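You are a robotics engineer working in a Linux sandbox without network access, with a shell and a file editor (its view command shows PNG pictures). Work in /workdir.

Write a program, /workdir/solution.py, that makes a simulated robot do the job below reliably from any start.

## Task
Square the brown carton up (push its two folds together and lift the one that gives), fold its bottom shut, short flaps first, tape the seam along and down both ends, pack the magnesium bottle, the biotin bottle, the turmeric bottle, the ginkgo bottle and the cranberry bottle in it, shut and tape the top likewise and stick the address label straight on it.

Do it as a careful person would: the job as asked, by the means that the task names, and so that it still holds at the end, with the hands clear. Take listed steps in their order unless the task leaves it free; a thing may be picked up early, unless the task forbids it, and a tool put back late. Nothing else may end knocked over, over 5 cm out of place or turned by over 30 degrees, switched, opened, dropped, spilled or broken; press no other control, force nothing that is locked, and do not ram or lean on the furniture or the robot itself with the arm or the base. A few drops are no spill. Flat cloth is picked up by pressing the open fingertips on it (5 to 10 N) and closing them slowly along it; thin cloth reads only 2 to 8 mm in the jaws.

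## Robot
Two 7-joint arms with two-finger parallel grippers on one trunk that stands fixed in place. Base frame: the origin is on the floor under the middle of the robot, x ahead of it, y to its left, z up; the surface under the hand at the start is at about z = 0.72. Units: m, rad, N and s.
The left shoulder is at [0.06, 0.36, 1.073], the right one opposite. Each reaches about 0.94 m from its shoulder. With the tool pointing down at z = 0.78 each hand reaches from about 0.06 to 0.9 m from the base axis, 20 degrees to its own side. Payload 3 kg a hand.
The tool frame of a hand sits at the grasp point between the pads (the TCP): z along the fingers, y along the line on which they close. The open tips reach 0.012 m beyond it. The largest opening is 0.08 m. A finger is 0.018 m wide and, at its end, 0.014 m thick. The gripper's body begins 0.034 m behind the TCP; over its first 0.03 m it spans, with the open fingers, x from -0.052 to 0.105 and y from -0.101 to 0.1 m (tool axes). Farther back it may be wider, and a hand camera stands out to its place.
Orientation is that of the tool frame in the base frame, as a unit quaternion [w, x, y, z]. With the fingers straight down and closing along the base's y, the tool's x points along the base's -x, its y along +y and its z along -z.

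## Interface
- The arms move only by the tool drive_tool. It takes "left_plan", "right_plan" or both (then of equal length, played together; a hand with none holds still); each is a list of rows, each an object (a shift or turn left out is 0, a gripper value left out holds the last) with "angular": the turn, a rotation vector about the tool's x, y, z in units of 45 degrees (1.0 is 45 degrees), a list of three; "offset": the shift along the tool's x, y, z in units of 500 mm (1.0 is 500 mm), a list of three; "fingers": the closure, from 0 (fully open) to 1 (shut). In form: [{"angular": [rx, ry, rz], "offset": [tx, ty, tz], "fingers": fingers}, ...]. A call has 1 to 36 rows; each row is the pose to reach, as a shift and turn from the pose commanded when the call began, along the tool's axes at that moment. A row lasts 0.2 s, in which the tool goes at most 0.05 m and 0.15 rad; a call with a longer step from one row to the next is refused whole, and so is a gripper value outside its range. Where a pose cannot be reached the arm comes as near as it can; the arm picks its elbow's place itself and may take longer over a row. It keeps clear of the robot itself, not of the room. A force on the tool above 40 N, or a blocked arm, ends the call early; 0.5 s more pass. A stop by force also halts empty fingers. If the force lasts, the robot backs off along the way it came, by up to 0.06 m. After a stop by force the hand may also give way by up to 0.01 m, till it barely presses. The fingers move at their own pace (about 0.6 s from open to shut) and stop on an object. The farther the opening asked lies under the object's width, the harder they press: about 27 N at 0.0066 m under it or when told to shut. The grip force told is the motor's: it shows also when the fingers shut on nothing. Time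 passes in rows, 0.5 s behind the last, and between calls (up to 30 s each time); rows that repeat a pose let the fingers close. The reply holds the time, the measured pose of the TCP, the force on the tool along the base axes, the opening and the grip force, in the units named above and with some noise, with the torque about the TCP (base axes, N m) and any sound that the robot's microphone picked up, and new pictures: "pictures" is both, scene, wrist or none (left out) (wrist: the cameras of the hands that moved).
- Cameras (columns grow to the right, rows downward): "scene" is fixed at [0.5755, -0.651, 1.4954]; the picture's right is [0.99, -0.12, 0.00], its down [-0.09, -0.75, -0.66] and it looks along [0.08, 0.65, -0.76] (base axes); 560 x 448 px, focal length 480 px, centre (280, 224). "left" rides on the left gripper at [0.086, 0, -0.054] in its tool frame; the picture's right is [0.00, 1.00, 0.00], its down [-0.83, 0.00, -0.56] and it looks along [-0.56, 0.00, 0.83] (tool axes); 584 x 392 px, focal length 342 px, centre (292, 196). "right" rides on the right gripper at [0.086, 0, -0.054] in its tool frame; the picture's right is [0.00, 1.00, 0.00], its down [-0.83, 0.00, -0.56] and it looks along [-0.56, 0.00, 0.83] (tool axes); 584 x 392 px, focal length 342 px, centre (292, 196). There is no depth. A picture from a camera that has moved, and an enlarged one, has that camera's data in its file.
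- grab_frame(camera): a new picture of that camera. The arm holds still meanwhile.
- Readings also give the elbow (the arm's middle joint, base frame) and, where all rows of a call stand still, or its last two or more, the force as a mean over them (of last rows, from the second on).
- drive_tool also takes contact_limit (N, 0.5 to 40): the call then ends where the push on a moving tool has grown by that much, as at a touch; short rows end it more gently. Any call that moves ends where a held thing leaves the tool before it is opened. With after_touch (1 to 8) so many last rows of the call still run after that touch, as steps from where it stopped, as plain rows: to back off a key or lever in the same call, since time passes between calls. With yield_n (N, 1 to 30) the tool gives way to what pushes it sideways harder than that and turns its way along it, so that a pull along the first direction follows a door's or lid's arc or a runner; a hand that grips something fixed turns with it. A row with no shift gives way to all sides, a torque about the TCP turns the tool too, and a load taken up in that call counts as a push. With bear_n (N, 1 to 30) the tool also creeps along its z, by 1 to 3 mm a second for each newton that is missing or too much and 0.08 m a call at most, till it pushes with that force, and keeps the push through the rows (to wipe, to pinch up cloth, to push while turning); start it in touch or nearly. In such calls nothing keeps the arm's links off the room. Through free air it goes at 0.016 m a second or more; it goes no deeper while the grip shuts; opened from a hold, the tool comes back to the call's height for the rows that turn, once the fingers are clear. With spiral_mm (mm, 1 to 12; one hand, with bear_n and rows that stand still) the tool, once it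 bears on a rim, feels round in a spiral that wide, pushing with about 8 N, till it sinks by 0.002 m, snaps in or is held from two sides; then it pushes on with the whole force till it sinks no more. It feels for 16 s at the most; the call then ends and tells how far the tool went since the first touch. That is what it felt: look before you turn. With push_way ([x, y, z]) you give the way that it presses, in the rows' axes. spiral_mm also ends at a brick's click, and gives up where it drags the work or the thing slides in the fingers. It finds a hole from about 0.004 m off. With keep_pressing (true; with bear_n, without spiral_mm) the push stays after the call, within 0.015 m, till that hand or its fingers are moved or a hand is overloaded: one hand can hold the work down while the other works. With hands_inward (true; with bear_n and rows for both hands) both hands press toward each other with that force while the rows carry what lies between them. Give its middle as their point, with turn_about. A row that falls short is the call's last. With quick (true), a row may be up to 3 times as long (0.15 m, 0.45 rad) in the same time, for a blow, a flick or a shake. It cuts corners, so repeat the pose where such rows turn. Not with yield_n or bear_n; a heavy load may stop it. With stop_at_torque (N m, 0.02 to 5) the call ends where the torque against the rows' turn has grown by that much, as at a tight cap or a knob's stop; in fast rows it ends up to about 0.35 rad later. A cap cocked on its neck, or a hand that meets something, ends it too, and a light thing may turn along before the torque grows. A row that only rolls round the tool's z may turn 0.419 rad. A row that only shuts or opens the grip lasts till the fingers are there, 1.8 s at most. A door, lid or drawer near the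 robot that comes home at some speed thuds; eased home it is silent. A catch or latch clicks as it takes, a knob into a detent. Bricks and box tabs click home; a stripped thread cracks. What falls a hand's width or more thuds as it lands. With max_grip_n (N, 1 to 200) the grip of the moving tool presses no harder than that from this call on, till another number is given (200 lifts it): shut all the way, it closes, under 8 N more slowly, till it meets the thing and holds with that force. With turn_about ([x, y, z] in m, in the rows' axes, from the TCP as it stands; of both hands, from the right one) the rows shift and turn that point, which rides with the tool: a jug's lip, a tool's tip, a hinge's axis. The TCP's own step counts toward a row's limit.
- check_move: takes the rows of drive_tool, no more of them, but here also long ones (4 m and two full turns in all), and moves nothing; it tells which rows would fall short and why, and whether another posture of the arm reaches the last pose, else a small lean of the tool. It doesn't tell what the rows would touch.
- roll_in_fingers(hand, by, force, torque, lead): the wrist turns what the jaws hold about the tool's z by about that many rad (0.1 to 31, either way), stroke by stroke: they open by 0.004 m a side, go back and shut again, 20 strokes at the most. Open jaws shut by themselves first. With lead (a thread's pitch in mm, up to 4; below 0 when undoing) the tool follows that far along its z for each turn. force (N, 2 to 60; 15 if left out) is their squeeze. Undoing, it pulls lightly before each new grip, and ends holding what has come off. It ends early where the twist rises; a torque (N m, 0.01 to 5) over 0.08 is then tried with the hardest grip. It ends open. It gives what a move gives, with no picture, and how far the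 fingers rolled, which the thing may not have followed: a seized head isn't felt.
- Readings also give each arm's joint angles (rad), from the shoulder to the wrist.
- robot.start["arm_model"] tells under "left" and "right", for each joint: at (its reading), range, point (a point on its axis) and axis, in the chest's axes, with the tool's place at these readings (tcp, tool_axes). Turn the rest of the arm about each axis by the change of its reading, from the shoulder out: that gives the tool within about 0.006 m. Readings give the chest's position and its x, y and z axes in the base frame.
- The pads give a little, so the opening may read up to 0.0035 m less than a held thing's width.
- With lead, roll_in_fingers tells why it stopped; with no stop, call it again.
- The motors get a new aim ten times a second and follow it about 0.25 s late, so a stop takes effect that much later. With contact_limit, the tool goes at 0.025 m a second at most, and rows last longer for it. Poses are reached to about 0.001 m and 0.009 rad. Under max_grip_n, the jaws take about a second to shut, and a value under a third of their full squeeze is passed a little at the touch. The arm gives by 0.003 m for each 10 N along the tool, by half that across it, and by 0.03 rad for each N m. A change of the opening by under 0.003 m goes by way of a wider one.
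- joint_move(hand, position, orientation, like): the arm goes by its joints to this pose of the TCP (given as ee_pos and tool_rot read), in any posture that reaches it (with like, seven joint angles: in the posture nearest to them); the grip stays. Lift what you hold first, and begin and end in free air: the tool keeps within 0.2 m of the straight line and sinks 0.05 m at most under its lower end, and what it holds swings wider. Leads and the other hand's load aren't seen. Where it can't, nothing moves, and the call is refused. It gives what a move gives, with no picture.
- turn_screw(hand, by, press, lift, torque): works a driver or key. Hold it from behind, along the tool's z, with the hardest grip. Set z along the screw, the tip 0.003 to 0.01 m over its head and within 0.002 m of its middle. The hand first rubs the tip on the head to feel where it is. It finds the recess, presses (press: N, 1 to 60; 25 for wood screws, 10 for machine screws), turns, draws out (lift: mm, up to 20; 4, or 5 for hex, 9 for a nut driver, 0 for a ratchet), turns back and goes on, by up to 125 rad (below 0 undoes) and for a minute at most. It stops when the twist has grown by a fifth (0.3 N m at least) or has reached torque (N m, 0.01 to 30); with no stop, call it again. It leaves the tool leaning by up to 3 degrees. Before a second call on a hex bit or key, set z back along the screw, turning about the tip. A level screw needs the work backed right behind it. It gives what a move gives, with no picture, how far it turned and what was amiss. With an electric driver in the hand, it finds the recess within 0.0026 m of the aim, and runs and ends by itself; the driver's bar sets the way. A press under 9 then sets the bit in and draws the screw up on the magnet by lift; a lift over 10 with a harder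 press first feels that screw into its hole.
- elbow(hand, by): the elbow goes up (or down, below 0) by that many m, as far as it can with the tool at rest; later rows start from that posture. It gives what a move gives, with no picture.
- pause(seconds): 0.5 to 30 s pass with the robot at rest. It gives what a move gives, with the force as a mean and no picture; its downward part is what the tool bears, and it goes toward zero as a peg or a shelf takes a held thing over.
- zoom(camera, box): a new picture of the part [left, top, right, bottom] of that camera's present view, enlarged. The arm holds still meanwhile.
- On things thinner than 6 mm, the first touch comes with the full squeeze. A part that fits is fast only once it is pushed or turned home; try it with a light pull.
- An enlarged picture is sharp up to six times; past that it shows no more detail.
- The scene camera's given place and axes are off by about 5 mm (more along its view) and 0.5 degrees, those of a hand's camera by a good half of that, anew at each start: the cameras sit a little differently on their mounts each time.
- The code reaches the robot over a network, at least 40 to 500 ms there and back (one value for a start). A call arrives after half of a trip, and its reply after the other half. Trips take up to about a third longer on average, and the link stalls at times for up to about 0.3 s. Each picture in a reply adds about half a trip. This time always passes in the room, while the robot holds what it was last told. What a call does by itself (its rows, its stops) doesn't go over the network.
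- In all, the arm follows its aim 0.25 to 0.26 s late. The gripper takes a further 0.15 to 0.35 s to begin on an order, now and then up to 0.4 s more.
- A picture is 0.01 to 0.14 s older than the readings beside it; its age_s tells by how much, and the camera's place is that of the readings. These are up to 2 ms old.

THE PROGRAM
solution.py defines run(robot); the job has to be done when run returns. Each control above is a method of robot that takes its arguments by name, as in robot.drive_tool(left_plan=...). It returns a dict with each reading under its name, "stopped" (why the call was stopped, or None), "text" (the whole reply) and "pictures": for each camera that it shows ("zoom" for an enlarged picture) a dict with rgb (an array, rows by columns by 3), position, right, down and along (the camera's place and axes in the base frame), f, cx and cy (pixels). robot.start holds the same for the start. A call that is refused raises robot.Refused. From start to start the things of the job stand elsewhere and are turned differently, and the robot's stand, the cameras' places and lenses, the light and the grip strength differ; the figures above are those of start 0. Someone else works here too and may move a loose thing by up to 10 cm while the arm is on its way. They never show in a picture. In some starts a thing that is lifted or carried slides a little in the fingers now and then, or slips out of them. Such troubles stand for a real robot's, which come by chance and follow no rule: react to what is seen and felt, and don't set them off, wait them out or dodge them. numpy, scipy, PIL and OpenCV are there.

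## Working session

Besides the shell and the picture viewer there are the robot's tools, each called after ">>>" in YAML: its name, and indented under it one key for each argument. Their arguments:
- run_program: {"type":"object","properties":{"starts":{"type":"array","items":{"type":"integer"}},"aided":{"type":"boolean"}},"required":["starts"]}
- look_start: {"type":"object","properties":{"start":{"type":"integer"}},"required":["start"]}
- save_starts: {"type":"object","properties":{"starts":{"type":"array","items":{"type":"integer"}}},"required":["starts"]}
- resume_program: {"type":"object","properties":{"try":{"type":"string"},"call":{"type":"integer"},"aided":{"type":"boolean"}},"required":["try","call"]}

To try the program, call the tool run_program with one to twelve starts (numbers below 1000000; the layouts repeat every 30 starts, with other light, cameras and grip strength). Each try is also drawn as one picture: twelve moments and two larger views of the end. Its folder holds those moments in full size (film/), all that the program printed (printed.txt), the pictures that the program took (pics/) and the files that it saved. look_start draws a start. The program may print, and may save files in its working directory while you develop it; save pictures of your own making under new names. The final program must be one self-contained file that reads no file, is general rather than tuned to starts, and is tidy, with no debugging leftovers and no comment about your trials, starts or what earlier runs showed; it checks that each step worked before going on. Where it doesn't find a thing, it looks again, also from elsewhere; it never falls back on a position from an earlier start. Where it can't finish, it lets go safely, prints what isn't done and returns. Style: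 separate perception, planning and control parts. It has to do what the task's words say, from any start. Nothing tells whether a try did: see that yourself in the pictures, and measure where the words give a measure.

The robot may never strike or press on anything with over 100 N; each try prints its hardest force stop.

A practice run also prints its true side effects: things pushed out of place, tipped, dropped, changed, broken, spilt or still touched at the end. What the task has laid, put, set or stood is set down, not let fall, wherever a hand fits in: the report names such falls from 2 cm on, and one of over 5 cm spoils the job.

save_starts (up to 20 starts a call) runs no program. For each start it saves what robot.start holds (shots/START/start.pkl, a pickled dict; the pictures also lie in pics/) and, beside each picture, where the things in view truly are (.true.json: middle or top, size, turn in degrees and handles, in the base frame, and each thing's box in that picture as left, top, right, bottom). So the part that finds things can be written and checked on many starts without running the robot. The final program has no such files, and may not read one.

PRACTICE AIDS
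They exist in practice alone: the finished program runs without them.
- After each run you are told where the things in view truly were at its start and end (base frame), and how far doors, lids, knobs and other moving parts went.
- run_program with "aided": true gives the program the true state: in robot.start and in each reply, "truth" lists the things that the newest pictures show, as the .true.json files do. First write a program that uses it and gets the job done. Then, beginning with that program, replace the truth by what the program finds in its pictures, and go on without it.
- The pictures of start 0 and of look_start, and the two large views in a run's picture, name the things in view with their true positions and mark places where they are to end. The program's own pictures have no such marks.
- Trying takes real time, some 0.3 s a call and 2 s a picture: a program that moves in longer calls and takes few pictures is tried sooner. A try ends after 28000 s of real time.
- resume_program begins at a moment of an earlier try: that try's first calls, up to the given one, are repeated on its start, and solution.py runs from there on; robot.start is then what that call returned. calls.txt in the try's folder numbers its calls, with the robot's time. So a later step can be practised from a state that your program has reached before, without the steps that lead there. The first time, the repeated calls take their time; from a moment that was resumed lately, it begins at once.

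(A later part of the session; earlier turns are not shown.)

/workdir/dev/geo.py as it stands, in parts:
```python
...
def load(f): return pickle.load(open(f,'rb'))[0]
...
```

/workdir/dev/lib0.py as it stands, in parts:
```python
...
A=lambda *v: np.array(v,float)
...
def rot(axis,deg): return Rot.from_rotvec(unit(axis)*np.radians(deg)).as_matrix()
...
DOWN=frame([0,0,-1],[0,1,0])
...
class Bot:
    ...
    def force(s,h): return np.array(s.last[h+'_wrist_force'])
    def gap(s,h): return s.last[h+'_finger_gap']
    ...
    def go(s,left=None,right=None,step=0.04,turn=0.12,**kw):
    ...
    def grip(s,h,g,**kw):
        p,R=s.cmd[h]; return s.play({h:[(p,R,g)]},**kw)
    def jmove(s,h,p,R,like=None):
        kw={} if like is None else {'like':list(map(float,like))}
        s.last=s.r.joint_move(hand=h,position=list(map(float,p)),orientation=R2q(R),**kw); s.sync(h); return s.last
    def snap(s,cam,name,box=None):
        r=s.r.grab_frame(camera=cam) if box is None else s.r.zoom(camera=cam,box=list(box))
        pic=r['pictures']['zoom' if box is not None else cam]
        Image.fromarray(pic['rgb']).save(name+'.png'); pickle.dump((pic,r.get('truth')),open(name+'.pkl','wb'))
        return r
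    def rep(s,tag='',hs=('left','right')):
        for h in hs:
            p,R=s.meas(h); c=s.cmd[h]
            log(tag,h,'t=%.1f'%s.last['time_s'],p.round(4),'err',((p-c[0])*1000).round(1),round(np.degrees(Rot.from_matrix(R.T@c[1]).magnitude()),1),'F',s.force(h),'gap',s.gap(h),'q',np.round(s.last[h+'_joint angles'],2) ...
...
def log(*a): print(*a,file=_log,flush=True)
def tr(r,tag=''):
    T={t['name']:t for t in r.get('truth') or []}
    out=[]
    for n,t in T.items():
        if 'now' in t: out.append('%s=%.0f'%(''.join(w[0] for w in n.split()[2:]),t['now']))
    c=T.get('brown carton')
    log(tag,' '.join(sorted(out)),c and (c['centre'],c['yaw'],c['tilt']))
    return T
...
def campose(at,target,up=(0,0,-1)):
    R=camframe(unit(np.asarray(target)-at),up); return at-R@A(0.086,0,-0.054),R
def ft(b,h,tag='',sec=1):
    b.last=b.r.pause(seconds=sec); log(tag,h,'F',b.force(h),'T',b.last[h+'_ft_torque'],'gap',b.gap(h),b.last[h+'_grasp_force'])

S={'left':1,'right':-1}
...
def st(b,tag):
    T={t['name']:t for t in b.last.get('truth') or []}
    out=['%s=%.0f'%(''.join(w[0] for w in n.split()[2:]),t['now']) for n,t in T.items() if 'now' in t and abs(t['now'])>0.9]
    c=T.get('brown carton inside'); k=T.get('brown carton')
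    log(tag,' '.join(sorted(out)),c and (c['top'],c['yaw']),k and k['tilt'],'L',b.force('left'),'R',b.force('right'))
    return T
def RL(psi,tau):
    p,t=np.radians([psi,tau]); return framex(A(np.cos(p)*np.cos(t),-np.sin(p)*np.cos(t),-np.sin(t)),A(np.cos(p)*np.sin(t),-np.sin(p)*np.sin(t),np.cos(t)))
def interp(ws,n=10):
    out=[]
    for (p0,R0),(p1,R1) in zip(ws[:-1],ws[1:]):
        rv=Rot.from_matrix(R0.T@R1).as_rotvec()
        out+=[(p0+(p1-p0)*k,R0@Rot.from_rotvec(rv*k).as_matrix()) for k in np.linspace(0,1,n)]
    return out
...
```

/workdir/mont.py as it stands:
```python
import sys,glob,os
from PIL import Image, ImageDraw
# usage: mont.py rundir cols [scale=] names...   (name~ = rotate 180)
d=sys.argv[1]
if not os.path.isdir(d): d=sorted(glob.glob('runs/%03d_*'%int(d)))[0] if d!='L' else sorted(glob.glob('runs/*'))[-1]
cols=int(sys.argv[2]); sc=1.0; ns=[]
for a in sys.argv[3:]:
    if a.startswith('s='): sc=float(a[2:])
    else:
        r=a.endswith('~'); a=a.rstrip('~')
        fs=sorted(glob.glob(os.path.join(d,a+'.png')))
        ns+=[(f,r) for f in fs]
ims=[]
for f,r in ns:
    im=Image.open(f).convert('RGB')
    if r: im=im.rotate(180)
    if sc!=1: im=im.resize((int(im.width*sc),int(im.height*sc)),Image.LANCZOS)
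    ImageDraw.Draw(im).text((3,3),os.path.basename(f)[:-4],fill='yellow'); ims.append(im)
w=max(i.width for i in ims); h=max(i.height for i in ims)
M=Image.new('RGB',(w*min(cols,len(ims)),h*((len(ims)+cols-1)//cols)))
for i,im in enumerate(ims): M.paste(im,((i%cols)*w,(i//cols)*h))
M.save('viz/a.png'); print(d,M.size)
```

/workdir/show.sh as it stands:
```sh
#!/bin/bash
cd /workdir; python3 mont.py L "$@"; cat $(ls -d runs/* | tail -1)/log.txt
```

```bash
cd /workdir; for r in 037 038 039 041 042 043 044; do echo "#### $r"; sed -n '/^def main/,$p' runs/${r}_*/solution.py; done; cat dev/off.py dev/geo.py dev/kin.py
```

```text
#### 037
def main(b):
    T=st(b,'s'); c=A(0,0,0.907); c[:2]=T['brown carton inside']['top'][:2]
    b.go(**{h:(b.cmd[h][0]+A(0,S[h]*0.03,0.06),) for h in S})
    b.go(right=(A(0.62,-0.36,1.05),))
    R=RL(180,110)
    tip=lambda z:(c+A(-0.04,0,z)-R@A(0.009,0,0.012),R,0.08)
    b.go(left=[(A(0.6,-0.04,1.02),RL(120,60)),tip(0.09),tip(0.06)]); b.rep('',['left'])
    b.go(left=tip(-0.004),step=0.006); st(b,'held')
    p,R=b.cmd['left']
    b.play({'left':[(p,R,None)]*5},bear_n=14,push_way=list(R.T@-Z),keep_pressing=True); st(b,'hold')
    Rg=rot(Z,10)@DOWN; g=A(0.779,-0.428,0.749)+rot(Z,10)@A(-0.045,-0.017,0.003)
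    b.jmove('right',A(0.66,-0.42,1.0),Rg,like=[0,0.6,0,1.6,0,1.0,0]); b.rep('',['right'])
    b.go(right=[(g+A(0,0,0.1),Rg,0.05),(g+A(0,0,0.02),Rg,0.05)])
    b.go(right=(g,),step=0.01)
    b.grip('right',0.0)
    b.go(right=[(g+0.05*Z,),(A(0.68,-0.45,1.1),),(A(0.70,-0.40,1.14),rot(Z,-90)@DOWN),(A(0.79,-0.28,1.17),gunpose(Z,-X,0)[1])]); b.rep('up',['right'])
    T=st(b,'s'); y=c[1]
    b.go(right=[gunpose(A(0.79,y,0.97),-X,0),gunpose(A(0.79,y,0.86),-X,0)]); b.rep('pre',['right']); ft(b,'right','free')
    b.snap('scene','s0')
    b.go(right=gunpose(A(0.765,y,0.86),-X,0),contact_limit=2.5,step=0.003); ft(b,'right','touch')
    p,R=b.cmd['right']; log('roller',p+R@ROLLER); st(b,'touch')
#### 038
def main(b):
    y=-0.1225; c=A(0.654,-0.123,0.907)
    def say(tag):
        p,R=b.meas('right'); log(tag,'roller',(p+R@ROLLER).round(4),'F',b.force('right'),'T',b.last['right_ft_torque'],'L',b.force('left'))
    G=lambda x,z,gam=0: gunpose(A(x,y,z),-X,gam)
    xw=0.7605; zt=0.9087
    b.go(right=G(xw+0.008,0.86),step=0.003); say('press')
    b.go(right=G(xw+0.008,0.904),step=0.006); say('up')
    for a in (20,40,60,75,90):
        t=np.radians(a); b.go(right=G(xw-0.003+0.011*np.cos(t),0.904+(zt+0.010-0.904)*np.sin(t)),step=0.003); say('corner')
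    for x in (0.745,0.725,0.705):
        b.go(right=G(x,zt+0.010),step=0.008); say('top')
    st(b,'top')
    p=b.cmd['left'][0]
    R=RL(90,22); tip=lambda z:(c+A(0,0.058,z)-R@A(-0.009,0,0.012),R,0.08)
    b.go(left=[(p+0.04*Z,),(p+A(-0.01,0.1,0.07),),(p+A(-0.01,0.14,0.07),RL(120,60)),tip(0.04),tip(0.008)]); st(b,'side'); b.rep('',['left'])
    p,R=b.cmd['left']
    b.play({'left':[(p,R,None)]*8},bear_n=14,push_way=list(R.T@-Z),keep_pressing=True); st(b,'hold')
    b.snap('left','l0')
    for x,gam,d in ((0.66,15,0.002),(0.62,35,0.003),(0.58,55,0.004),(0.548,68,0.004)):
        b.go(right=G(x,zt+0.012-d,gam),step=0.01,turn=0.06); say('top')
    xn=xw-0.2168
    for a in (15,30,50,70,90):
        t=np.radians(a); b.go(right=G(xn+0.003-0.013*np.sin(t),0.904+(zt+0.008-0.904)*np.cos(t),70),step=0.003); say('corner')
    for z in (0.885,0.85):
        b.go(right=G(xn-0.010,z,70),step=0.006); say('down')
    st(b,'down'); b.snap('left','l1')
    for gam in (60,50,44,40,36,32):
        b.go(right=G(xn-0.010,0.85,gam),turn=0.05); say('tilt%d'%gam)
        if 'snap' in b.last['text']: break
    b.go(right=G(xn-0.05,0.85,60),step=0.01); say('off')
    b.go(right=G(xn-0.08,0.90,60),step=0.01); say('off')
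    b.go(right=G(xn-0.08,1.0,40),step=0.02); say('off')
    b.go(left=(b.cmd['left'][0]+A(0,0.05,0.08),)); st(b,'free')
    b.go(right=(b.cmd['right'][0]+A(0.1,-0.25,0.0),))
    b.jmove('left',*campose(A(0.42,0.0,1.1),c)); b.snap('left','l2'); b.snap('scene','s1')
#### 039
def main(b):
    y=-0.1225; c=A(0.654,-0.123,0.907)
    def say(tag):
        p,R=b.meas('right'); log(tag,'roller',(p+R@ROLLER).round(4),'F',b.force('right'),'T',b.last['right_ft_torque'],'L',b.force('left'))
    G=lambda x,z,gam=0: gunpose(A(x,y,z),-X,gam)
    xn=0.7605-0.2168
    p,R=b.cmd['left']
    b.play({'left':[(p,R,None)]*5},bear_n=18,push_way=list(R.T@-Z),keep_pressing=True); st(b,'hold')
    for z,d in ((0.895,0.012),(0.885,0.011),(0.875,0.010),(0.865,0.009),(0.855,0.008),(0.845,0.007),(0.835,0.006)):
        g=G(xn-d,z,70); b.play({'right':[g+(None,)]*5}); say('down')
    for gam in (60,50,44,40,36,32):
        b.go(right=G(xn-0.008,0.84,gam),turn=0.05); say('tilt%d'%gam)
        if 'snap' in b.last['text']: break
    b.go(right=G(xn-0.05,0.85,60),step=0.01); say('off')
    b.go(right=G(xn-0.08,1.0,40),step=0.02); say('off')
    b.go(left=(b.cmd['left'][0]+A(0,0.05,0.08),)); st(b,'free')
    b.go(right=(b.cmd['right'][0]+A(0.1,-0.25,0.0),))
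    b.jmove('left',*campose(A(0.36,0.0,1.02),c-0.1*X)); b.r.pause(seconds=0.5); b.snap('left','l2')
#### 041
def main(b):
    Rg=rot(Z,10)@DOWN; g=A(0.779,-0.428,0.749)+rot(Z,10)@A(-0.045,-0.017,0.003)
    b.go(right=[(A(0.5,-0.4,1.1),gunpose(Z,-X,90)[1]),(A(0.6,-0.43,1.0),DOWN),(g+0.08*Z,Rg),(g+0.012*Z,)]); b.rep('',['right'])
    b.go(right=(g-0.004*Z,),step=0.004,contact_limit=3); ft(b,'right','down')
    b.grip('right',0.05); b.go(right=[(g+0.1*Z,),(A(0.6,-0.4,1.05),)])
    T=tr(b.snap('scene','s0')); log(T.get('red tape gun'))
    c=A(0,0,0); c[:2]=T['brown carton inside']['top'][:2]; yaw=T['brown carton inside']['yaw']+180; C=rot(Z,yaw)
    G0=c+C@A(-0.06,0,0.88)
    def hand(h,G,C,d):
        R=C@rot(Y,-40)@RH(h,12); return (G+C@Y*S[h]*(0.0785+d)-R@A(0.009,0,0.012),R,0.04)
    b.jmove('left',A(0.55,0.12,1.05),hand('left',G0,C,0)[1],like=[0.04,0.66,0.41,1.99,1.78,0.97,0.0])
    b.jmove('right',A(0.55,-0.36,1.05),hand('right',G0,C,0)[1],like=[-0.667,0.638,0.632,2.165,1.273,1.1,0.069])
    b.go(**{h:[hand(h,G0+0.05*Z,C,0.03),hand(h,G0,C,0.02)] for h in S})
    for d in (0.004,0.0,-0.002,-0.004,-0.005):
        b.go(**{h:hand(h,G0,C,d) for h in S},step=0.004); st(b,'sq%.3f'%d)
    G1=A(0.72,-0.18,0.72+0.1085+0.06)
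    def way(k):
        t=np.radians(90*k); low=0.16*np.cos(t)+0.1685*np.sin(t)
        G=G0+(G1-G0)*k; G[2]=0.72+low+0.01
        return G,rot(Z,yaw*(1-k))@rot(Y,90*k)
    for ks in ([0],np.linspace(0,0.5,7)[1:],np.linspace(0.5,1,7)[1:]):
        b.go(**{h:[hand(h,*way(k),-0.005) for k in ks] for h in S},step=0.02); T=st(b,'roll'); log(T.get('brown carton'))
    b.snap('scene','s1')
    b.go(**{h:hand(h,G1-0.001*Z,rot(Y,90),-0.005) for h in S},step=0.004); st(b,'set')
    b.go(**{h:[hand(h,G1,rot(Y,90),0.004),hand(h,G1,rot(Y,90),0.02),hand(h,G1+0.15*Z,rot(Y,90),0.03)] for h in S},step=0.02); st(b,'off')
    b.go(right=(A(0.6,-0.38,1.08),),left=(A(0.55,0.05,1.1),))
    b.jmove('left',A(0.5,-0.1,1.0),RL(0,0),like=[0.86,0.77,0.08,1.86,-2.18,1.31,-0.45])
    T=tr(b.snap('scene','s2')); b.snap('left','l2')
    for t in T.values():
        if 'carton' in t['name']: log(t['name'],t.get('centre'),t.get('now'))
#### 042
def main(b):
    P=A(0.5745,-0.108,0.8285)
    b.go(left=[(P-0.05*X,RL(0,0),0.04),(P,)],step=0.02); b.grip('left',0.0); ft(b,'left','pinch')
    def way(k):
        t=np.radians(90*k); return A(P[0]+(0.68-P[0])*k,P[1]+0.04*k,0.72+0.176*np.sin(t)+0.1085*np.cos(t)),RL(0,90*k)
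    for ks in (np.linspace(0,0.5,7)[1:],np.linspace(0.5,1,7)[1:]):
        b.go(left=[way(k) for k in ks],step=0.02); T=st(b,'up'); log(T.get('brown carton'))
    b.snap('scene','s0')
    p0=way(1)[0]; c=p0-0.0768*Y; c2=A(0.65,-0.12,c[2])
    b.go(left=[(c+(c2-c)*k+rot(Z,90*k)@(p0-c)+0.003*Z*(k<1),RL(-90*k,90)) for k in np.linspace(0,1,8)]); T=st(b,'turned'); b.rep('',['left'])
    b.snap('scene','s1')
    p,R=b.cmd['left']; H=A(p[0],p[1],0.8345)
    b.go(left=(p,R,0.02))
    for a in (10,20,30,45,60,75):
        b.go(left=(H+rot(Y,-a)@(p-H),rot(Y,-a)@R,0.0),step=0.01); T=st(b,'out%d'%a); log(b.last['left_ft_torque'])
        if b.last['stopped']: break
    b.grip('left',0.06); st(b,'rel'); b.snap('scene','s2')
#### 043
def main(b):
    b.jmove('right',A(0.6,-0.34,1.05),DOWN,like=[0,0.6,0,1.6,0,1.0,0])
    P=A(0.61,-0.2235,0.896)
    b.go(right=[(P+0.06*Z,DOWN,0.04),(P,)],step=0.02); b.grip('right',0.0); st(b,'pinch')
    P0={h:b.cmd[h] for h in S}
    def pose(h,a):
        p,R=P0[h]; H=A(p[0],p[1]-S[h]*0.0017,0.8345); Q=rot(X,-S[h]*a); return H+Q@(p-H),Q@R
    for a in (10,20,30,45,60,75,90):
        b.go(**{h:pose(h,a) for h in S},step=0.01); T=st(b,'out%d'%a); log(b.last['left_ft_torque'],b.last['right_ft_torque'])
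        if b.last['stopped'] or abs(b.last['left_ft_torque'][0])>1.2: break
    b.snap('scene','s0')
    b.go(**{h:pose(h,a*0.6) for h in S},step=0.01); st(b,'back')
    b.go(**{h:(None,None,0.06) for h in S}); st(b,'rel'); b.snap('scene','s1')
#### 044
def main(b):
    c=A(0.683,-0.146,0.833)
    b.go(**{h:[(b.cmd[h][0]+A(0,S[h]*0.04,0.05),),(b.cmd[h][0]+A(0,S[h]*0.06,0.15),)] for h in S})
    RV={'left':RL(-90,90),'right':RL(90,90)}
    b.jmove('left',A(0.66,0.03,1.02),RV['left'],like=[0.46,0.77,0.43,1.27,-0.32,1.17,-0.66])
    b.go(right=(A(0.66,-0.32,1.02),RV['right']))
    def pose(h,a,r=0.058):
        s=S[h]; a=np.radians(a)
        e=c+s*Y*(0.075+r*np.sin(a))+Z*r*np.cos(a)
        side=1 if a<np.pi/2 else -1
        w=np.clip((np.pi/2-a)/0.3,-1,1)
        return (e-s*Y*0.009*w+0.012*Z,RV[h],0.0)
    b.go(**{h:[(pose(h,40)[0]+0.05*Z,None,0.0),pose(h,40)] for h in S})
    for a in (60,80,100,115,130,140,150,160,168):
        b.go(**{h:pose(h,a) for h in S},step=0.006); T=st(b,'out%d'%a)
        if b.last['stopped'] or np.linalg.norm(b.force('left'))>15: break
    b.snap('scene','s0')
    b.go(**{h:[pose(h,k) for k in (a-20,a-40,a-60,a-80,50)] for h in S},step=0.01); st(b,'back')
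    b.go(**{h:(b.cmd[h][0]+0.1*Z,) for h in S}); st(b,'free'); b.snap('scene','s1')
exec(open('/workdir/dev/lib0.py').read()); exec(open('/workdir/dev/kin.py').read())
np.set_printoptions(precision=3,suppress=True,linewidth=160)
def arms(n=18):
    st=pickle.load(open('/workdir/shots/%d/start.pkl'%n,'rb'))
    return st,{h:Arm(st['arm_model'][h],np.array(st['chest position'])) for h in ('left','right')}
def reach(arm,p,R,n=12,seed=0):
    rng=np.random.default_rng(seed); out=[]
    for k in range(n):
        q0=arm.at if k==0 else arm.lim[:,0]+(arm.lim[:,1]-arm.lim[:,0])*rng.uniform(0.15,0.85,7)
        q,e=arm.ik(p,R,q0,centre=0.05)
        out.append((e,q))
    ok=[q for e,q in out if e<1e-3]
    return ok if ok else min(e for e,q in out)
def track(arm,poses,q0,centre=0.02):
    q=np.array(q0); Q=[]
    for p,R in poses:
        q,e=arm.ik(p,R,q,n=30,centre=centre); Q.append(q)
        if e>2e-3: return None
    return np.array(Q)
def options(arm,poses,n=16):
    ok=reach(arm,*poses[0],n=n)
    if not isinstance(ok,list): print('  first pose short',round(ok,3)); return
    seen=[]
    for q in ok:
        if any(np.abs(q-s).max()<0.5 for s in seen): continue
        seen.append(q); Q=track(arm,poses,q)
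        if Q is None: print('  fail',q.round(2)); continue
        m=np.minimum(Q-arm.lim[:,0],arm.lim[:,1]-Q).min(0)
        print('  ok',q.round(2),'->',Q[-1].round(2),'margin %.2f j%d'%(m.min(),m.argmin()+1),'elbow',arm.fk(q)[2][3].round(2))
ROLLER=A(-0.1835,-0.034,0.003)
def gunpose(Pr,s,gam):
    g=np.radians(gam); u=-Z*np.cos(g)-s*np.sin(g); v=s*np.cos(g)-Z*np.sin(g)
    R=np.column_stack([-u,-v,np.cross(u,v)]); return Pr-R@ROLLER,R
import numpy as np, pickle, cv2
from PIL import Image
def load(f): return pickle.load(open(f,'rb'))[0]
def back(pic,u,v,z):
    d=pic['along']+pic['right']*(u-pic['cx'])/pic['f']+pic['down']*(v-pic['cy'])/pic['f']
    return pic['position']+d*(z-pic['position'][2])/d[2]
def proj(pic,P):
    d=np.asarray(P)-pic['position']; w=d@pic['along']
    return np.stack([pic['cx']+pic['f']*(d@pic['right'])/w,pic['cy']+pic['f']*(d@pic['down'])/w],-1)
def rect(pic,o,ex,ey,w,h,res):
    U,V=np.meshgrid(np.arange(int(w/res))*res,np.arange(int(h/res))*res)
    P=np.asarray(o)+U[...,None]*np.asarray(ex)+V[...,None]*np.asarray(ey)
    uv=proj(pic,P).astype(np.float32)-0.5
    return cv2.remap(pic['rgb'],uv[...,0],uv[...,1],cv2.INTER_CUBIC)
def grid(im,o0,o1,res,step=0.01,gain=1.5):
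    im=np.clip(im*gain,0,255).astype(np.uint8).copy()
    for k in range(int(np.ceil(o0/step)),int((o0+im.shape[1]*res)/step)+1):
        u=int(round((k*step-o0)/res)); ov=im.copy(); cv2.line(ov,(u,0),(u,im.shape[0]),(0,255,255),1); im=cv2.addWeighted(ov,0.5 if k%5==0 else 0.15,im,0.5 if k%5==0 else 0.85,0)
        if k%5==0: cv2.putText(im,'%d'%round(k*step*1000),(u+2,12),0,0.4,(255,255,0))
    for k in range(int(np.ceil(o1/step)),int((o1+im.shape[0]*res)/step)+1):
        u=int(round((k*step-o1)/res)); ov=im.copy(); cv2.line(ov,(0,u),(im.shape[1],u),(0,255,255),1); im=cv2.addWeighted(ov,0.5 if k%5==0 else 0.15,im,0.5 if k%5==0 else 0.85,0)
        if k%5==0: cv2.putText(im,'%d'%round(k*step*1000),(2,u-2),0,0.4,(255,255,0))
    return im
class Arm:
    def __init__(s,model,chest):
        s.at=np.array(model['at']); s.lim=np.array(model['range']); s.pt=np.array(model['point'])+chest
        s.ax=np.array([unit(a) for a in model['axis']]); s.tcp=np.array(model['tcp'])+chest
        s.R0=Rot.from_matrix(np.array(model['tool_axes']).T).as_matrix()
    def fk(s,q):
        R=np.eye(3); t=np.zeros(3); P=[]; W=[]
        Rs=Rot.from_rotvec(s.ax*(np.asarray(q)-s.at)[:,None]).as_matrix()
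        for i in range(7):
            P.append(R@s.pt[i]+t); W.append(R@s.ax[i])
            t=R@(s.pt[i]-Rs[i]@s.pt[i])+t; R=R@Rs[i]
        return R@s.tcp+t,R@s.R0,np.array(P),np.array(W)
    def ik(s,p,R,q0,n=80,margin=0.05,centre=0.0):
        q=np.array(q0,float); lo=s.lim[:,0]+margin; hi=s.lim[:,1]-margin
        for k in range(n):
            pp,RR,P,W=s.fk(q)
            e=np.r_[p-pp,0.3*Rot.from_matrix(R@RR.T).as_rotvec()]
            if np.linalg.norm(e)<2e-4 and (centre==0 or k>n//2): break
            J=np.vstack([np.cross(W,pp-P).T,0.3*W.T])
            Ji=J.T@np.linalg.inv(J@J.T+1e-4*np.eye(6))
            dq=Ji@e
            if centre:
                u=(q-(lo+hi)/2)/((hi-lo)/2)
                dq-=centre*(np.eye(7)-Ji@J)@(u**3)
            dq*=min(1,0.3/np.abs(dq).max())
            q=np.clip(q+dq,lo,hi)
        return q,np.linalg.norm(e)
```

View /workdir/start0/pics/000_scene.png

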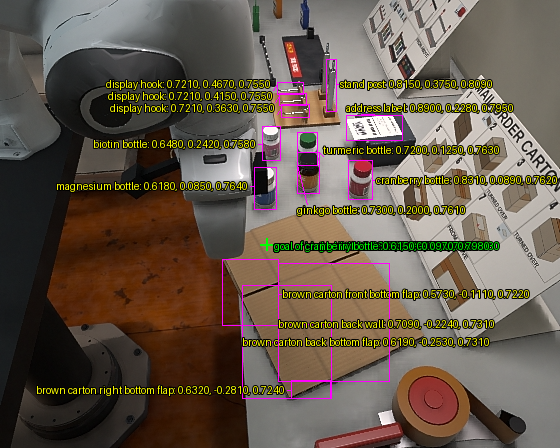

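```bash
cd /workdir; tail -n 28 runs/041_*/calls.txt | cut -c1-110; cat runs/045_*/log.txt; python3 - <<'E'
import json
d=json.load(open('shots/18/pics/000_scene.true.json'))
print(d.keys())
for t in d['things']:
    if 'label' in t['name'] or 'goal' in t['name'] or 'bottle' in t['name']: print(t)
E
```

```text
152 302.4 s drive_tool
153 305.1 s joint_move
154 306.4 s pause
155 306.7 s grab_frame
156 313.8 s drive_tool
157 315.4 s drive_tool
158 317.2 s pause
159 318.4 s drive_tool
160 321.3 s drive_tool
161 321.6 s grab_frame
162 325.3 s joint_move
163 328.4 s joint_move
164 330.7 s drive_tool
165 332.3 s drive_tool
166 333.3 s drive_tool
167 334.3 s drive_tool
168 335.2 s drive_tool
169 336.3 s drive_tool
170 337.2 s drive_tool
171 340.4 s drive_tool
172 343.6 s drive_tool
173 343.9 s grab_frame
174 345.5 s drive_tool
175 348.5 s drive_tool
176 350.6 s drive_tool
177 356.4 s joint_move
178 356.6 s grab_frame
179 357.1 s grab_frame
 left t=6.0 [0.8025 0.1646 0.8852] err [ 1.  -0.4  2.4] 0.2 F [-0.5 -1.3  1. ] gap 0.0798 q [ 0.12  0.74  0.11  1.65 -0.8   0.25  0.92]
 ftf=0 lbf=0 ltf=0 lw=2 None
{'name': 'address label', 'centre': [0.93, 0.165, 0.795], 'size': [0.076, 0.114, 0.0], 'yaw': -90.0, 'tilt': 0, 'foot_top_z': [0.794, 0.796]}
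{'name': 'label feeder', 'centre': [0.956, 0.165, 0.757], 'size': [0.12, 0.118, 0.075], 'yaw': -90.0, 'tilt': 0, 'foot_top_z': [0.72, 0.795]}
SHORT left [ -9.5  -0.5 -10.5]
TEXT ['left hand out of reach, approached as far as the arm can: row 6 (row 6: the arm is stretched; short by 0.015 m and 0.105 rad)']
 right t=16.4 [ 0.8384 -0.0081  0.8794] err [0. 0. 0.] 0.0 F [ 0.5 -0.1  0. ] gap 0.0799 q [ 0.24  1.07  0.22  1.08  0.67  0.6  -1.36]
dict_keys(['time_s', 'things'])
{'name': 'magnesium bottle', 'centre': [0.625, 0.125, 0.764], 'size': [0.048, 0.048, 0.088], 'yaw': -80.0, 'tilt': 0, 'foot_top_z': [0.72, 0.808], 'box': [169, 179, 192, 219]}
{'name': 'biotin bottle', 'centre': [0.655, 0.21, 0.758], 'size': [0.042, 0.042, 0.076], 'yaw': -105.0, 'tilt': 0, 'foot_top_z': [0.72, 0.796], 'box': [168, 151, 191, 186]}
{'name': 'turmeric bottle', 'centre': [0.715, 0.125, 0.763], 'size': [0.048, 0.048, 0.086], 'yaw': -65.0, 'tilt': 0, 'foot_top_z': [0.72, 0.806], 'box': [206, 166, 232, 207]}
{'name': 'ginkgo bottle', 'centre': [0.755, 0.21, 0.761], 'size': [0.045, 0.045, 0.082], 'yaw': -90.0, 'tilt': 0, 'foot_top_z': [0.72, 0.802], 'box': [211, 134, 234, 172]}
{'name': 'cranberry bottle', 'centre': [0.805, 0.125, 0.762], 'size': [0.045, 0.045, 0.084], 'yaw': -98.0, 'tilt': 0, 'foot_top_z': [0.72, 0.804], 'box': [247, 153, 269, 193]}
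{'name': 'address label', 'centre': [0.93, 0.165, 0.795], 'size': [0.076, 0.114, 0.0], 'yaw': -90.0, 'tilt': 0, 'foot_top_z': [0.794, 0.796], 'box': [273, 113, 335, 152]}
```

```bash
cd /workdir; cat > dev/e1.py <<'E'
def main(b):
    c=A(0.625,-0.125,0.833)
    p,R=b.cmd['left']; P=A(c[0],c[1]+0.0768,p[2])
    b.go(left=[(p+0.003*Z,),(P+0.003*Z,),(P,)],step=0.02); b.grip('left',0.03); st(b,'moved')
    RV={'left':RL(-90,90),'right':RL(90,90)}
    b.go(left=[(P+0.06*Z,),(A(0.62,0.03,1.0),RV['left'],0.0)])
    b.jmove('right',A(0.62,-0.32,1.02),RV['right'],like=[-0.3,0.7,0.3,1.6,0.2,1.0,-1.5])
    T=tr(b.snap('scene','s0')); c[:2]=T['brown carton inside']['top'][:2]
    def pose(h,a,r=0.058):
        s=S[h]; lean=np.interp(a,[0,40,70],[15,15,0]); a=np.radians(a)
        e=c+s*Y*(0.075+r*np.sin(a))+Z*r*np.cos(a)
        w=np.clip((np.pi/2-a)/0.3,-1,1); R=rot(X,-s*lean)@RV[h]
        return (e-R@A(0.009*w,0,0.012),R,0.0)
    b.go(**{h:[(pose(h,-14)[0]+0.05*Z,pose(h,-14)[1],0.0),pose(h,-14)] for h in S}); b.rep()
    for a in (0,20,40,60,80,100,115,130,140,150,160,168):
        b.go(**{h:pose(h,a) for h in S},step=0.006); T=st(b,'out%d'%a)
        if b.last['stopped'] or np.linalg.norm(b.force('left'))>15: break
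    b.go(**{h:[pose(h,k) for k in (a-20,a-40,a-60,a-80,70)] for h in S},step=0.01); st(b,'back')
    b.go(**{h:(b.cmd[h][0]+0.12*Z,) for h in S}); st(b,'free')
    b.go(right=(A(0.5,-0.42,1.08),DOWN),left=(A(0.6,0.15,1.0),DOWN,0.08)); T=tr(b.snap('scene','s1'))
    c[:2]=T['brown carton inside']['top'][:2]; C=rot(Z,T['brown carton inside']['yaw']+180); log(T['brown carton inside'])
    for name,(dx,dy),yaw,lean in (('magnesium',(0,0),-45,0),('biotin',(0.05,-0.028),0,8),('turmeric',(0.05,0.03),0,8),('ginkgo',(-0.05,-0.029),180,8),('cranberry',(-0.05,0.029),180,8)):
        t=T[name+' bottle']; top=A(*t['centre'][:2],t['foot_top_z'][1]); H=top[2]-0.72
        R0=rot(Y,-lean)@DOWN
        b.go(left=[(A(top[0],top[1],0.93),R0,0.07),(top+0.02*Z,)]); b.go(left=(top-0.001*Z,),step=0.01)
        b.grip('left',0.0); g=b.gap('left'); ft(b,'left','grip')
        b.go(left=(A(top[0],top[1],1.02),)); ft(b,'left',name)
        P=c+C@A(dx,dy,0); P[2]=0.7275+H; R=C@rot(Z,yaw)@R0
        b.go(left=[(A(0.6,0.0,1.02),rot(Z,yaw/2)@R0),(A(P[0],P[1],1.02),R),(P+0.012*Z,)])
        b.go(left=(P-0.008*Z,),step=0.004,contact_limit=3); b.rep('set',['left']); st(b,'')
        b.snap('scene','p_'+name)
        b.grip('left',g+0.008); b.go(left=[(A(P[0],P[1],0.97),),(A(0.6,0.05,1.0),rot(Z,yaw/2)@DOWN),(A(0.6,0.15,1.0),DOWN)]); st(b,'out')
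    b.go(left=campose(A(0.55,-0.1,1.08),c,up=(1,0,0)) ) if 0 else None
    T=tr(b.snap('scene','s2'))
    for n,t in T.items():
        if 'bottle' in n: log(n,t['centre'],t['tilt'])
E
cat dev/lib0.py dev/e1.py > solution.py
```

```text
(no output)
```

>>> resume_program:
  try: "042"
  call: 185
  aided: true

```text
refused: try: one of 034_start18, 035_start18, 036_start18, 037_start18, 038_start18, 039_start18, 040_start18, 041_start18, 042_start18, 043_start18, 044_start18, 045_start18
```

>>> resume_program:
  try: "042_start18"
  call: 185
  aided: true

```text
start 18: the program ran to its end; ended at 427 s after 29 calls; force stops 0; side effects: order magnesium is still touched; picture: runs/046_start18/film.png
truly, at the start (base frame, m): brown carton middle [0.735, -0.06, 0.722], turned -90.0 degrees; magnesium bottle middle [0.625, 0.125, 0.764], turned -80.0 degrees; brown carton inside top [0.685, -0.06, 0.798], turned -90.0 degrees; biotin bottle middle [0.655, 0.21, 0.758], turned -105.0 degrees; turmeric bottle middle [0.715, 0.125, 0.763], turned -65.0 degrees; ginkgo bottle middle [0.755, 0.21, 0.761], turned -90.0 degrees; cranberry bottle middle [0.805, 0.125, 0.762], turned -98.0 degrees; address label middle [0.93, 0.165, 0.795], turned -90.0 degrees; brown carton back bottom flap middle [0.641, -0.21, 0.731], turned to 0.0 degrees (shut 90.0, open 0.0); brown carton front bottom flap middle [0.641, -0.06, 0.722], turned to 0.0 degrees (shut 90.0, open 0.0); brown carton left bottom flap middle [0.645, -0.03, 0.728], turned to 0.0 degrees (shut 90.0, open 0.0); brown carton back wall middle [0.735, -0.21, 0.731], turned to 178.0 degrees (shut 90.0, open 0.0); brown carton right wall middle [0.735, -0.24, 0.724], turned to 2.0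 degrees (shut 90.0, open 0.0); brown carton left wall middle [0.735, -0.03, 0.728], turned to 2.0 degrees (shut 90.0, open 0.0); display hook middle [0.721, 0.363, 0.755], turned -90.0 degrees; stand post middle [0.815, 0.375, 0.809], turned -90.0 degrees
truly, at the end (base frame, m): brown carton middle [0.627, -0.045, 0.777], turned 0.0 degrees; magnesium bottle middle [0.622, -0.103, 0.976], turned 28.0 degrees; brown carton inside top [0.626, -0.122, 0.728], turned 0.0 degrees; turmeric bottle middle [0.715, 0.125, 0.763], turned -65.0 degrees; cranberry bottle middle [0.805, 0.125, 0.762], turned -98.0 degrees; address label middle [0.93, 0.165, 0.795], turned -90.0 degrees; brown carton left top flap middle [0.522, -0.122, 0.867], turned to 0.0 degrees (shut 90.0, open 0.0); brown carton right top flap middle [0.736, -0.122, 0.867], turned to -0.0 degrees (shut 90.0, open 0.0); brown carton front top flap middle [0.627, -0.007, 0.832], turned to -92.2 degrees (shut 90.0, open 0.0); brown carton back top flap middle [0.632, -0.237, 0.832], turned to -92.1 degrees (shut 90.0, open 0.0); brown carton back wall middle [0.632, -0.199, 0.777], turned to 92.3 degrees (shut 90.0, open 0.0); brown carton left wall middle [0.522, -0.122, 0.777], turned to 87.7 degrees (shut 90.0, open 0.0); brown carton right wall middle [0.736, -0.123, 0.777], turned to 87.7 degrees (shut 90.0, open 0.0); brown carton front bottom flap middle [0.626, -0.084, 0.722], turned to 90.0 degrees (shut 90.0, open 0.0); brown carton left bottom flap middle [0.561, -0.121, 0.725], turned to 89.7 degrees (shut 90.0, open 0.0); brown carton back bottom flap middle [0.632, -0.161, 0.722], turned to 90.0 degrees (shut 90.0, open 0.0)
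truly, parts that move: brown carton back bottom flap turns from 90 (shut) to 0 (open) degrees: 0 at the start, 0 to 90 on the way, 90 at the end; brown carton front bottom flap turns from 90 (shut) to 0 (open) degrees: 0 at the start, 0 to 90.1 on the way, 90 at the end; brown carton left bottom flap turns from 90 (shut) to 0 (open) degrees: 0 at the start, 0 to 89.8 on the way, 89.7 at the end; brown carton back wall turns from 90 (shut) to 0 (open) degrees: 178 at the start, 92.3 to 178 on the way, 92.3 at the end; brown carton right wall turns from 90 (shut) to 0 (open) degrees: 2 at the start, 2 to 87.7 on the way, 87.7 at the end; brown carton left wall turns from 90 (shut) to 0 (open) degrees: 2 at the start, 2 to 87.7 on the way, 87.7 at the end; brown carton front top flap turns from 90 (shut) to 0 (open) degrees: -0.5 at the start, -168.6 to -0.5 on the way, -92.2 at the end; brown carton left top flap turns from 90 (shut) to 0 (open) degrees: 0 at the start, 0 to 0 on the way, 0 at the end
```

```bash
cd /workdir; ./show.sh 3 s0 s1 p_magnesium p_turmeric p_ginkgo s2
```

```text
runs/046_start18 (1120, 448)
moved bw=92 fbf=90 lw=88 rw=88 ([0.627, -0.124, 0.728], 0.0) 90 L [-0.2  0.8  0.4] R [-0.2 -0.4  0. ]
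 btf=0 bw=92 fbf=90 ftf=-0 lbf=90 ltf=0 lw=88 rbf=90 ([0.627, -0.047, 0.777], 0.0, 90)
 left t=384.5 [ 0.6286 -0.0684  0.903 ] err [ 1.6  0.2 -0.2] 0.3 F [ 0.3 -0.2  0.9] gap 0.0001 q [ 0.07  0.74  0.64  1.66 -0.29  0.74 -0.82]
 right t=384.5 [ 0.6256 -0.1771  0.9019] err [-1.4  2.3 -1.3] 0.2 F [-0.4  1.   0.7] gap 0.0 q [-0.46  0.46  0.74  2.1  -0.08  0.63 -1.28]
out0 bbf=90 btf=-3 bw=92 fbf=90 ftf=-3 lbf=90 lw=88 ([0.628, -0.123, 0.728], 0.0) 90 L [ 0.7 -1.3  0. ] R [0.1 1.2 0.1]
out20 bbf=90 btf=-17 bw=92 fbf=90 ftf=-16 lbf=90 lw=88 ([0.627, -0.123, 0.728], 0.0) 90 L [ 1.2 -6.   3.1] R [1.2 6.6 2. ]
out40 bbf=90 btf=-39 bw=92 fbf=90 ftf=-37 lbf=90 lw=88 ([0.627, -0.123, 0.728], 0.0) 90 L [-1.3 -5.3  2.6] R [-2.   5.6  2.8]
out60 bbf=90 btf=-60 bw=92 fbf=90 ftf=-57 lbf=90 lw=88 ([0.627, -0.123, 0.728], 0.0) 90 L [-0.4 -4.2  3.9] R [-2.6  2.3  4.2]
out80 bbf=90 btf=-80 bw=92 fbf=90 ftf=-79 lbf=90 lw=88 ([0.627, -0.123, 0.728], 0.0) 90 L [-0.3 -3.8  4. ] R [1.4 4.9 4.9]
out100 bbf=90 btf=-100 bw=92 fbf=90 ftf=-100 lbf=90 lw=88 ([0.627, -0.123, 0.728], 0.0) 90 L [-0.7 -1.8  5.7] R [0.4 1.7 4.8]
out115 bbf=90 btf=-115 bw=92 fbf=90 ftf=-115 lbf=90 lw=88 ([0.627, -0.123, 0.728], 0.0) 90 L [ 1.1 -1.6  5.2] R [-0.8  0.3  4.5]
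out130 bbf=90 btf=-131 bw=92 fbf=90 ftf=-130 lbf=90 lw=88 rbf=90 ([0.627, -0.123, 0.728], 0.0) 90 L [0.7 0.9 5.3] R [-0.9 -0.8  5.1]
out140 bbf=90 btf=-140 bw=92 fbf=90 ftf=-141 lbf=90 lw=88 rbf=90 ([0.627, -0.123, 0.728], 0.0) 90 L [0.  1.7 3.2] R [-0.4 -2.1  3.1]
out150 bbf=90 btf=-150 bw=92 fbf=90 ftf=-150 lbf=90 lw=88 rbf=90 ([0.627, -0.123, 0.728], 0.0) 90 L [0.5 2.5 2.2] R [-1.3 -3.1  2.5]
out160 bbf=90 btf=-160 bw=92 fbf=90 ftf=-161 lbf=90 lw=88 rbf=90 ([0.627, -0.123, 0.728], 0.0) 90 L [0.3 3.1 1.3] R [-0.3 -3.7  0.7]
out168 bbf=90 btf=-168 bw=92 fbf=90 ftf=-169 lbf=90 lw=88 rbf=90 ([0.627, -0.123, 0.728], 0.0) 90 L [0.3 2.4 1.6] R [ 0.2 -3.4  0.2]
back bbf=90 btf=-92 bw=92 fbf=90 ftf=-92 lbf=90 lw=88 ([0.626, -0.122, 0.728], 0.0) 90 L [0.1 0.  0.6] R [ 0.4 -0.1  0.1]
free bbf=90 btf=-92 bw=92 fbf=90 ftf=-92 lbf=90 lw=88 ([0.626, -0.122, 0.728], 0.0) 90 L [ 0.5 -0.5  0.3] R [ 0.4 -0.2 -0.1]
 btf=-92 fbf=90 ftf=-92 ltf=0 lw=88 rtf=-0 ([0.627, -0.045, 0.777], 0.0, 90)
{'name': 'brown carton inside', 'top': [0.626, -0.122, 0.728], 'size': [0.198, 0.138], 'yaw': 0.0}
grip left F [-0.3  0.5  0.6] T [-0.02, -0.02, 0.03] gap 0.0392 44.6
magnesium left F [-1.   0.2 -0.4] T [0.03, -0.02, 0.02] gap 0.0392 44.6
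SHORT left [ -4.9  18.9 192.4]
left hand out of reach, approached as far as the arm can: row 24 (row 24: joint 7 at its end (1 is at the shoulder); short by 0.005 m and 0.122 rad)
STOP
```

```bash
cd /workdir; tail -n 12 runs/046_*/calls.txt; cat > dev/e1.py <<'E'
def main(b):
    c=A(0.625,-0.125,0.833)
    T=tr(b.snap('scene','s1'))
    c[:2]=T['brown carton inside']['top'][:2]; C=rot(Z,T['brown carton inside']['yaw']); log(T['brown carton inside'])
    BT={'magnesium':(0.625,0.125,0.808),'biotin':(0.655,0.21,0.796),'turmeric':(0.715,0.125,0.806),'ginkgo':(0.755,0.21,0.802),'cranberry':(0.805,0.125,0.804)}
    for name,(dx,dy),yaw,lean in (('magnesium',(0,0),-45,0),('biotin',(0.05,-0.028),0,8),('turmeric',(0.05,0.03),0,8),('ginkgo',(-0.05,-0.029),-180,8),('cranberry',(-0.05,0.029),-180,8)):
        top=A(*BT[name]); H=top[2]-0.72
        R0=rot(Y,-lean)@DOWN
        b.go(left=[(A(top[0],top[1],0.93),R0,0.07),(top+0.02*Z,)]); b.go(left=(top-0.001*Z,),step=0.01)
        b.grip('left',0.0); g=b.gap('left'); ft(b,'left','grip')
        b.go(left=(A(top[0],top[1],1.02),)); ft(b,'left',name)
        P=c+C@A(dx,dy,0); P[2]=0.7275+H; R=C@rot(Z,yaw)@R0
        b.go(left=[(A(0.6,0.0,1.02),rot(Z,yaw/2)@R0),(A(P[0],P[1],1.02),R),(P+0.012*Z,)])
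        b.go(left=(P-0.008*Z,),step=0.004,contact_limit=3); b.rep('set',['left']); st(b,'')
        b.snap('scene','p_'+name)
        b.grip('left',g+0.008); b.go(left=[(A(P[0],P[1],0.97),),(A(0.6,0.05,1.0),rot(Z,yaw/2)@DOWN),(A(0.6,0.15,1.0),DOWN)]); st(b,'out')
    T=tr(b.snap('scene','s2'))
    for n,t in T.items():
        if 'bottle' in n: log(n,t['centre'],t['tilt'])
E
cat dev/lib0.py dev/e1.py > solution.py
```

```text
203 401.3 s drive_tool
204 405.1 s drive_tool
205 406.5 s drive_tool
206 410.0 s drive_tool
207 410.3 s grab_frame
208 412.3 s drive_tool
209 413.7 s drive_tool
210 415.6 s drive_tool
211 417.3 s pause
212 419.3 s drive_tool
213 421.1 s pause
214 427.0 s drive_tool
```

>>> resume_program:
  try: "046_start18"
  call: 207
  aided: true

```text
start 18: the program ran to its end; ended at 537 s after 57 calls; force stops 0; side effects: none; picture: runs/047_start18/film.png
truly, at the start (base frame, m): brown carton middle [0.735, -0.06, 0.722], turned -90.0 degrees; magnesium bottle middle [0.625, 0.125, 0.764], turned -80.0 degrees; brown carton inside top [0.685, -0.06, 0.798], turned -90.0 degrees; biotin bottle middle [0.655, 0.21, 0.758], turned -105.0 degrees; turmeric bottle middle [0.715, 0.125, 0.763], turned -65.0 degrees; ginkgo bottle middle [0.755, 0.21, 0.761], turned -90.0 degrees; cranberry bottle middle [0.805, 0.125, 0.762], turned -98.0 degrees; address label middle [0.93, 0.165, 0.795], turned -90.0 degrees; brown carton back bottom flap middle [0.641, -0.21, 0.731], turned to 0.0 degrees (shut 90.0, open 0.0); brown carton front bottom flap middle [0.641, -0.06, 0.722], turned to 0.0 degrees (shut 90.0, open 0.0); brown carton left bottom flap middle [0.645, -0.03, 0.728], turned to 0.0 degrees (shut 90.0, open 0.0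); brown carton back wall middle [0.735, -0.21, 0.731], turned to 178.0 degrees (shut 90.0, open 0.0); brown carton right wall middle [0.735, -0.24, 0.724], turned to 2.0 degrees (shut 90.0, open 0.0); brown carton left wall middle [0.735, -0.03, 0.728], turned to 2.0 degrees (shut 90.0, open 0.0); display hook middle [0.721, 0.363, 0.755], turned -90.0 degrees; stand post middle [0.815, 0.375, 0.809], turned -90.0 degrees
truly, at the end (base frame, m): brown carton middle [0.623, -0.04, 0.777], turned 1.0 degrees; magnesium bottle middle [0.626, -0.116, 0.767], turned -123.0 degrees; brown carton inside top [0.625, -0.116, 0.728], turned 1.0 degrees; biotin bottle middle [0.675, -0.146, 0.765], turned -101.0 degrees; turmeric bottle middle [0.673, -0.09, 0.77], turned -64.0 degrees; ginkgo bottle middle [0.575, -0.152, 0.768], turned 89.0 degrees; cranberry bottle middle [0.576, -0.091, 0.769], turned 80.0 degrees; address label middle [0.93, 0.165, 0.795], turned -90.0 degrees; brown carton front top flap middle [0.622, -0.001, 0.832], turned to -91.7 degrees (shut 90.0, open 0.0); brown carton left top flap middle [0.521, -0.119, 0.867], turned to 0.0 degrees (shut 90.0, open 0.0); brown carton right top flap middle [0.735, -0.114, 0.867], turned to -0.0 degrees (shut 90.0, open 0.0); brown carton back top flap middle [0.634, -0.231, 0.832], turned to -91.5 degrees (shut 90.0, open 0.0); display hook middle [0.721, 0.363, 0.755], turned -90.0 degrees; brown carton left wall middle [0.521, -0.119, 0.777], turned to 87.7 degrees (shut 90.0, open 0.0); brown carton front bottom flap middle [0.624, -0.078, 0.722], turned to 90.0 degrees (shut 90.0, open 0.0); brown carton right wall middle [0.735, -0.114, 0.777], turned to 87.7 degrees (shut 90.0, open 0.0)
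truly, parts that move: brown carton back bottom flap turns from 90 (shut) to 0 (open) degrees: 0 at the start, 0 to 90 on the way, 90 at the end; brown carton front bottom flap turns from 90 (shut) to 0 (open) degrees: 0 at the start, 0 to 90.1 on the way, 90 at the end; brown carton left bottom flap turns from 90 (shut) to 0 (open) degrees: 0 at the start, 0 to 89.8 on the way, 89.7 at the end; brown carton back wall turns from 90 (shut) to 0 (open) degrees: 178 at the start, 92.3 to 178 on the way, 92.3 at the end; brown carton right wall turns from 90 (shut) to 0 (open) degrees: 2 at the start, 2 to 87.7 on the way, 87.7 at the end; brown carton left wall turns from 90 (shut) to 0 (open) degrees: 2 at the start, 2 to 87.7 on the way, 87.7 at the end; brown carton front top flap turns from 90 (shut) to 0 (open) degrees: -0.5 at the start, -168.6 to -0.5 on the way, -91.7 at the end; brown carton left top flap turns from 90 (shut) to 0 (open) degrees: 0 at the start, 0 to 0 on the way, 0 at the end
```

```bash
cd /workdir; ./show.sh 3 p_magnesium p_biotin p_turmeric p_ginkgo p_cranberry s2
```

```text
runs/047_start18 (1680, 896)
 btf=-92 fbf=90 ftf=-92 ltf=0 lw=88 rtf=-0 ([0.627, -0.045, 0.777], 0.0, 90)
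{'name': 'brown carton inside', 'top': [0.626, -0.122, 0.728], 'size': [0.198, 0.138], 'yaw': 0.0}
grip left F [-1.1 -0.5 -0.3] T [0.01, 0.01, -0.01] gap 0.0392 44.4
magnesium left F [ 0.1  0.4 -0.9] T [0.0, 0.01, -0.01] gap 0.0392 44.2
TEXT ["stopped in row 5 (left hand): the force on the tool changed by as much as was asked; the commanded pose now lies on the row's line"]
set left t=426.9 [ 0.6279 -0.1223  0.8104] err [0. 0. 0.] 0.0 F [ 0.3 -0.5  0.3] gap 0.0392 q [ 0.42  1.    0.41  1.28 -0.43  0.95  0.12]
 bbf=90 btf=-92 bw=92 fbf=90 lbf=90 lw=88 rbf=90 rw=88 ([0.626, -0.122, 0.728], 0.0) 90 L [ 0.3 -0.5  0.3] R [ 0.1 -0.1  0. ]
out btf=-92 fbf=90 ftf=-92 lw=88 ([0.626, -0.122, 0.728], 0.0) 90 L [-0.7 -0.1  0. ] R [-0.1 -0.4  0.4]
grip left F [0.6 0.8 0.3] T [0.02, 0.02, -0.04] gap 0.0332 45.1
biotin left F [ 0.  -0.2 -0.8] T [-0.01, 0.0, -0.01] gap 0.0332 44.7
TEXT ["stopped in row 5 (left hand): the force on the tool changed by as much as was asked; the commanded pose now lies on the row's line"]
set left t=449.3 [ 0.6753 -0.1494  0.8025] err [0. 0. 0.] 0.0 F [-0.5  0.3 -0.7] gap 0.0332 q [ 0.54  1.15  0.29  1.   -0.43  0.94  0.9 ]
 bbf=90 btf=-92 bw=92 fbf=90 lbf=90 rbf=90 rw=88 ([0.626, -0.122, 0.728], 0.0) 90 L [-0.5  0.3 -0.7] R [-0.7 -0.7  0.7]
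out btf=-92 fbf=90 ftf=-92 lw=88 ([0.626, -0.122, 0.728], 0.0) 90 L [0.6 1.1 0.1] R [-0.1  0.1 -0.5]
grip left F [0.  0.  0.2] T [0.01, 0.01, -0.03] gap 0.0394 45.3
turmeric left F [-0.5  0.4 -0.3] T [0.0, -0.02, 0.03] gap 0.0394 45.3
TEXT ["stopped in row 5 (left hand): the force on the tool changed by as much as was asked; the commanded pose now lies on the row's line"]
set left t=471.1 [ 0.6763 -0.0928  0.8114] err [0. 0. 0.] 0.0 F [ 0.2 -0.5  0.1] gap 0.0394 q [ 0.45  0.98  0.27  1.29 -0.42  0.81  0.87]
 bbf=90 bw=92 fbf=90 ftf=-92 lbf=90 rbf=90 rw=88 ([0.626, -0.122, 0.728], 0.0) 90 L [ 0.2 -0.5  0.1] R [0.1 0.6 0.5]
out btf=-92 fbf=90 ftf=-92 lw=88 ([0.628, -0.116, 0.728], 1.0) 90 L [-0.6 -0.5  0.6] R [-0.6 -0.2 -0.4]
grip left F [1.  0.6 0.4] T [0.01, 0.0, 0.04] gap 0.0365 44.7
ginkgo left F [-0.3  0.2 -1.3] T [0.02, 0.02, 0.01] gap 0.0365 44.4
TEXT ["stopped in row 3 (left hand): the force on the tool changed by as much as was asked; the commanded pose now lies on the row's line"]
set left t=496.3 [ 0.5765 -0.1504  0.8154] err [0. 0. 0.] 0.0 F [ 0.7  0.5 -0.2] gap 0.0365 q [ 0.28  1.09  0.72  1.25 -0.6   1.13 -2.11]
 bbf=90 btf=-92 bw=92 fbf=90 lbf=90 lw=88 rbf=90 ([0.627, -0.117, 0.728], 1.0) 90 L [ 0.7  0.5 -0.2] R [ 0.1  0.  -0.5]
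out btf=-92 fbf=90 ftf=-92 lw=88 rw=88 ([0.626, -0.119, 0.728], 2.0) 90 L [-0.9 -0.1  0.2] R [-0.6  0.2 -1. ]
grip left F [ 0.  -0.7  0. ] T [-0.04, 0.0, -0.05] gap 0.0365 44.7
cranberry left F [-0.6 -0.1 -0.5] T [0.01, 0.0, -0.01] gap 0.0365 44.7
TEXT ["stopped in row 5 (left hand): the force on the tool changed by as much as was asked; the commanded pose now lies on the row's line"]
set left t=526.8 [ 0.5755 -0.0938  0.8107] err [0. 0. 0.] 0.0 F [ 0.  -0.3 -0.1] gap 0.0365 q [ 0.1   1.02  0.78  1.49 -0.66  1.04 -2.11]
 bbf=90 bw=92 fbf=90 ftf=-92 lbf=90 lw=88 rbf=90 ([0.626, -0.119, 0.728], 2.0) 90 L [ 0.  -0.3 -0.1] R [-0.5  0.2 -0.6]
out btf=-92 fbf=90 ftf=-92 lw=88 rw=88 ([0.625, -0.116, 0.728], 1.0) 90 L [ 0.1 -0.4  0.1] R [ 0.   0.5 -0.5]
 btf=-92 fbf=90 ftf=-92 ltf=0 lw=88 rtf=-0 rw=88 ([0.623, -0.04, 0.777], 1.0, 90)
magnesium bottle [0.626, -0.116, 0.767] 0
biotin bottle [0.675, -0.146, 0.765] 0
turmeric bottle [0.673, -0.09, 0.77] 0
ginkgo bottle [0.575, -0.152, 0.768] 0
cranberry bottle [0.576, -0.091, 0.769] 0
```

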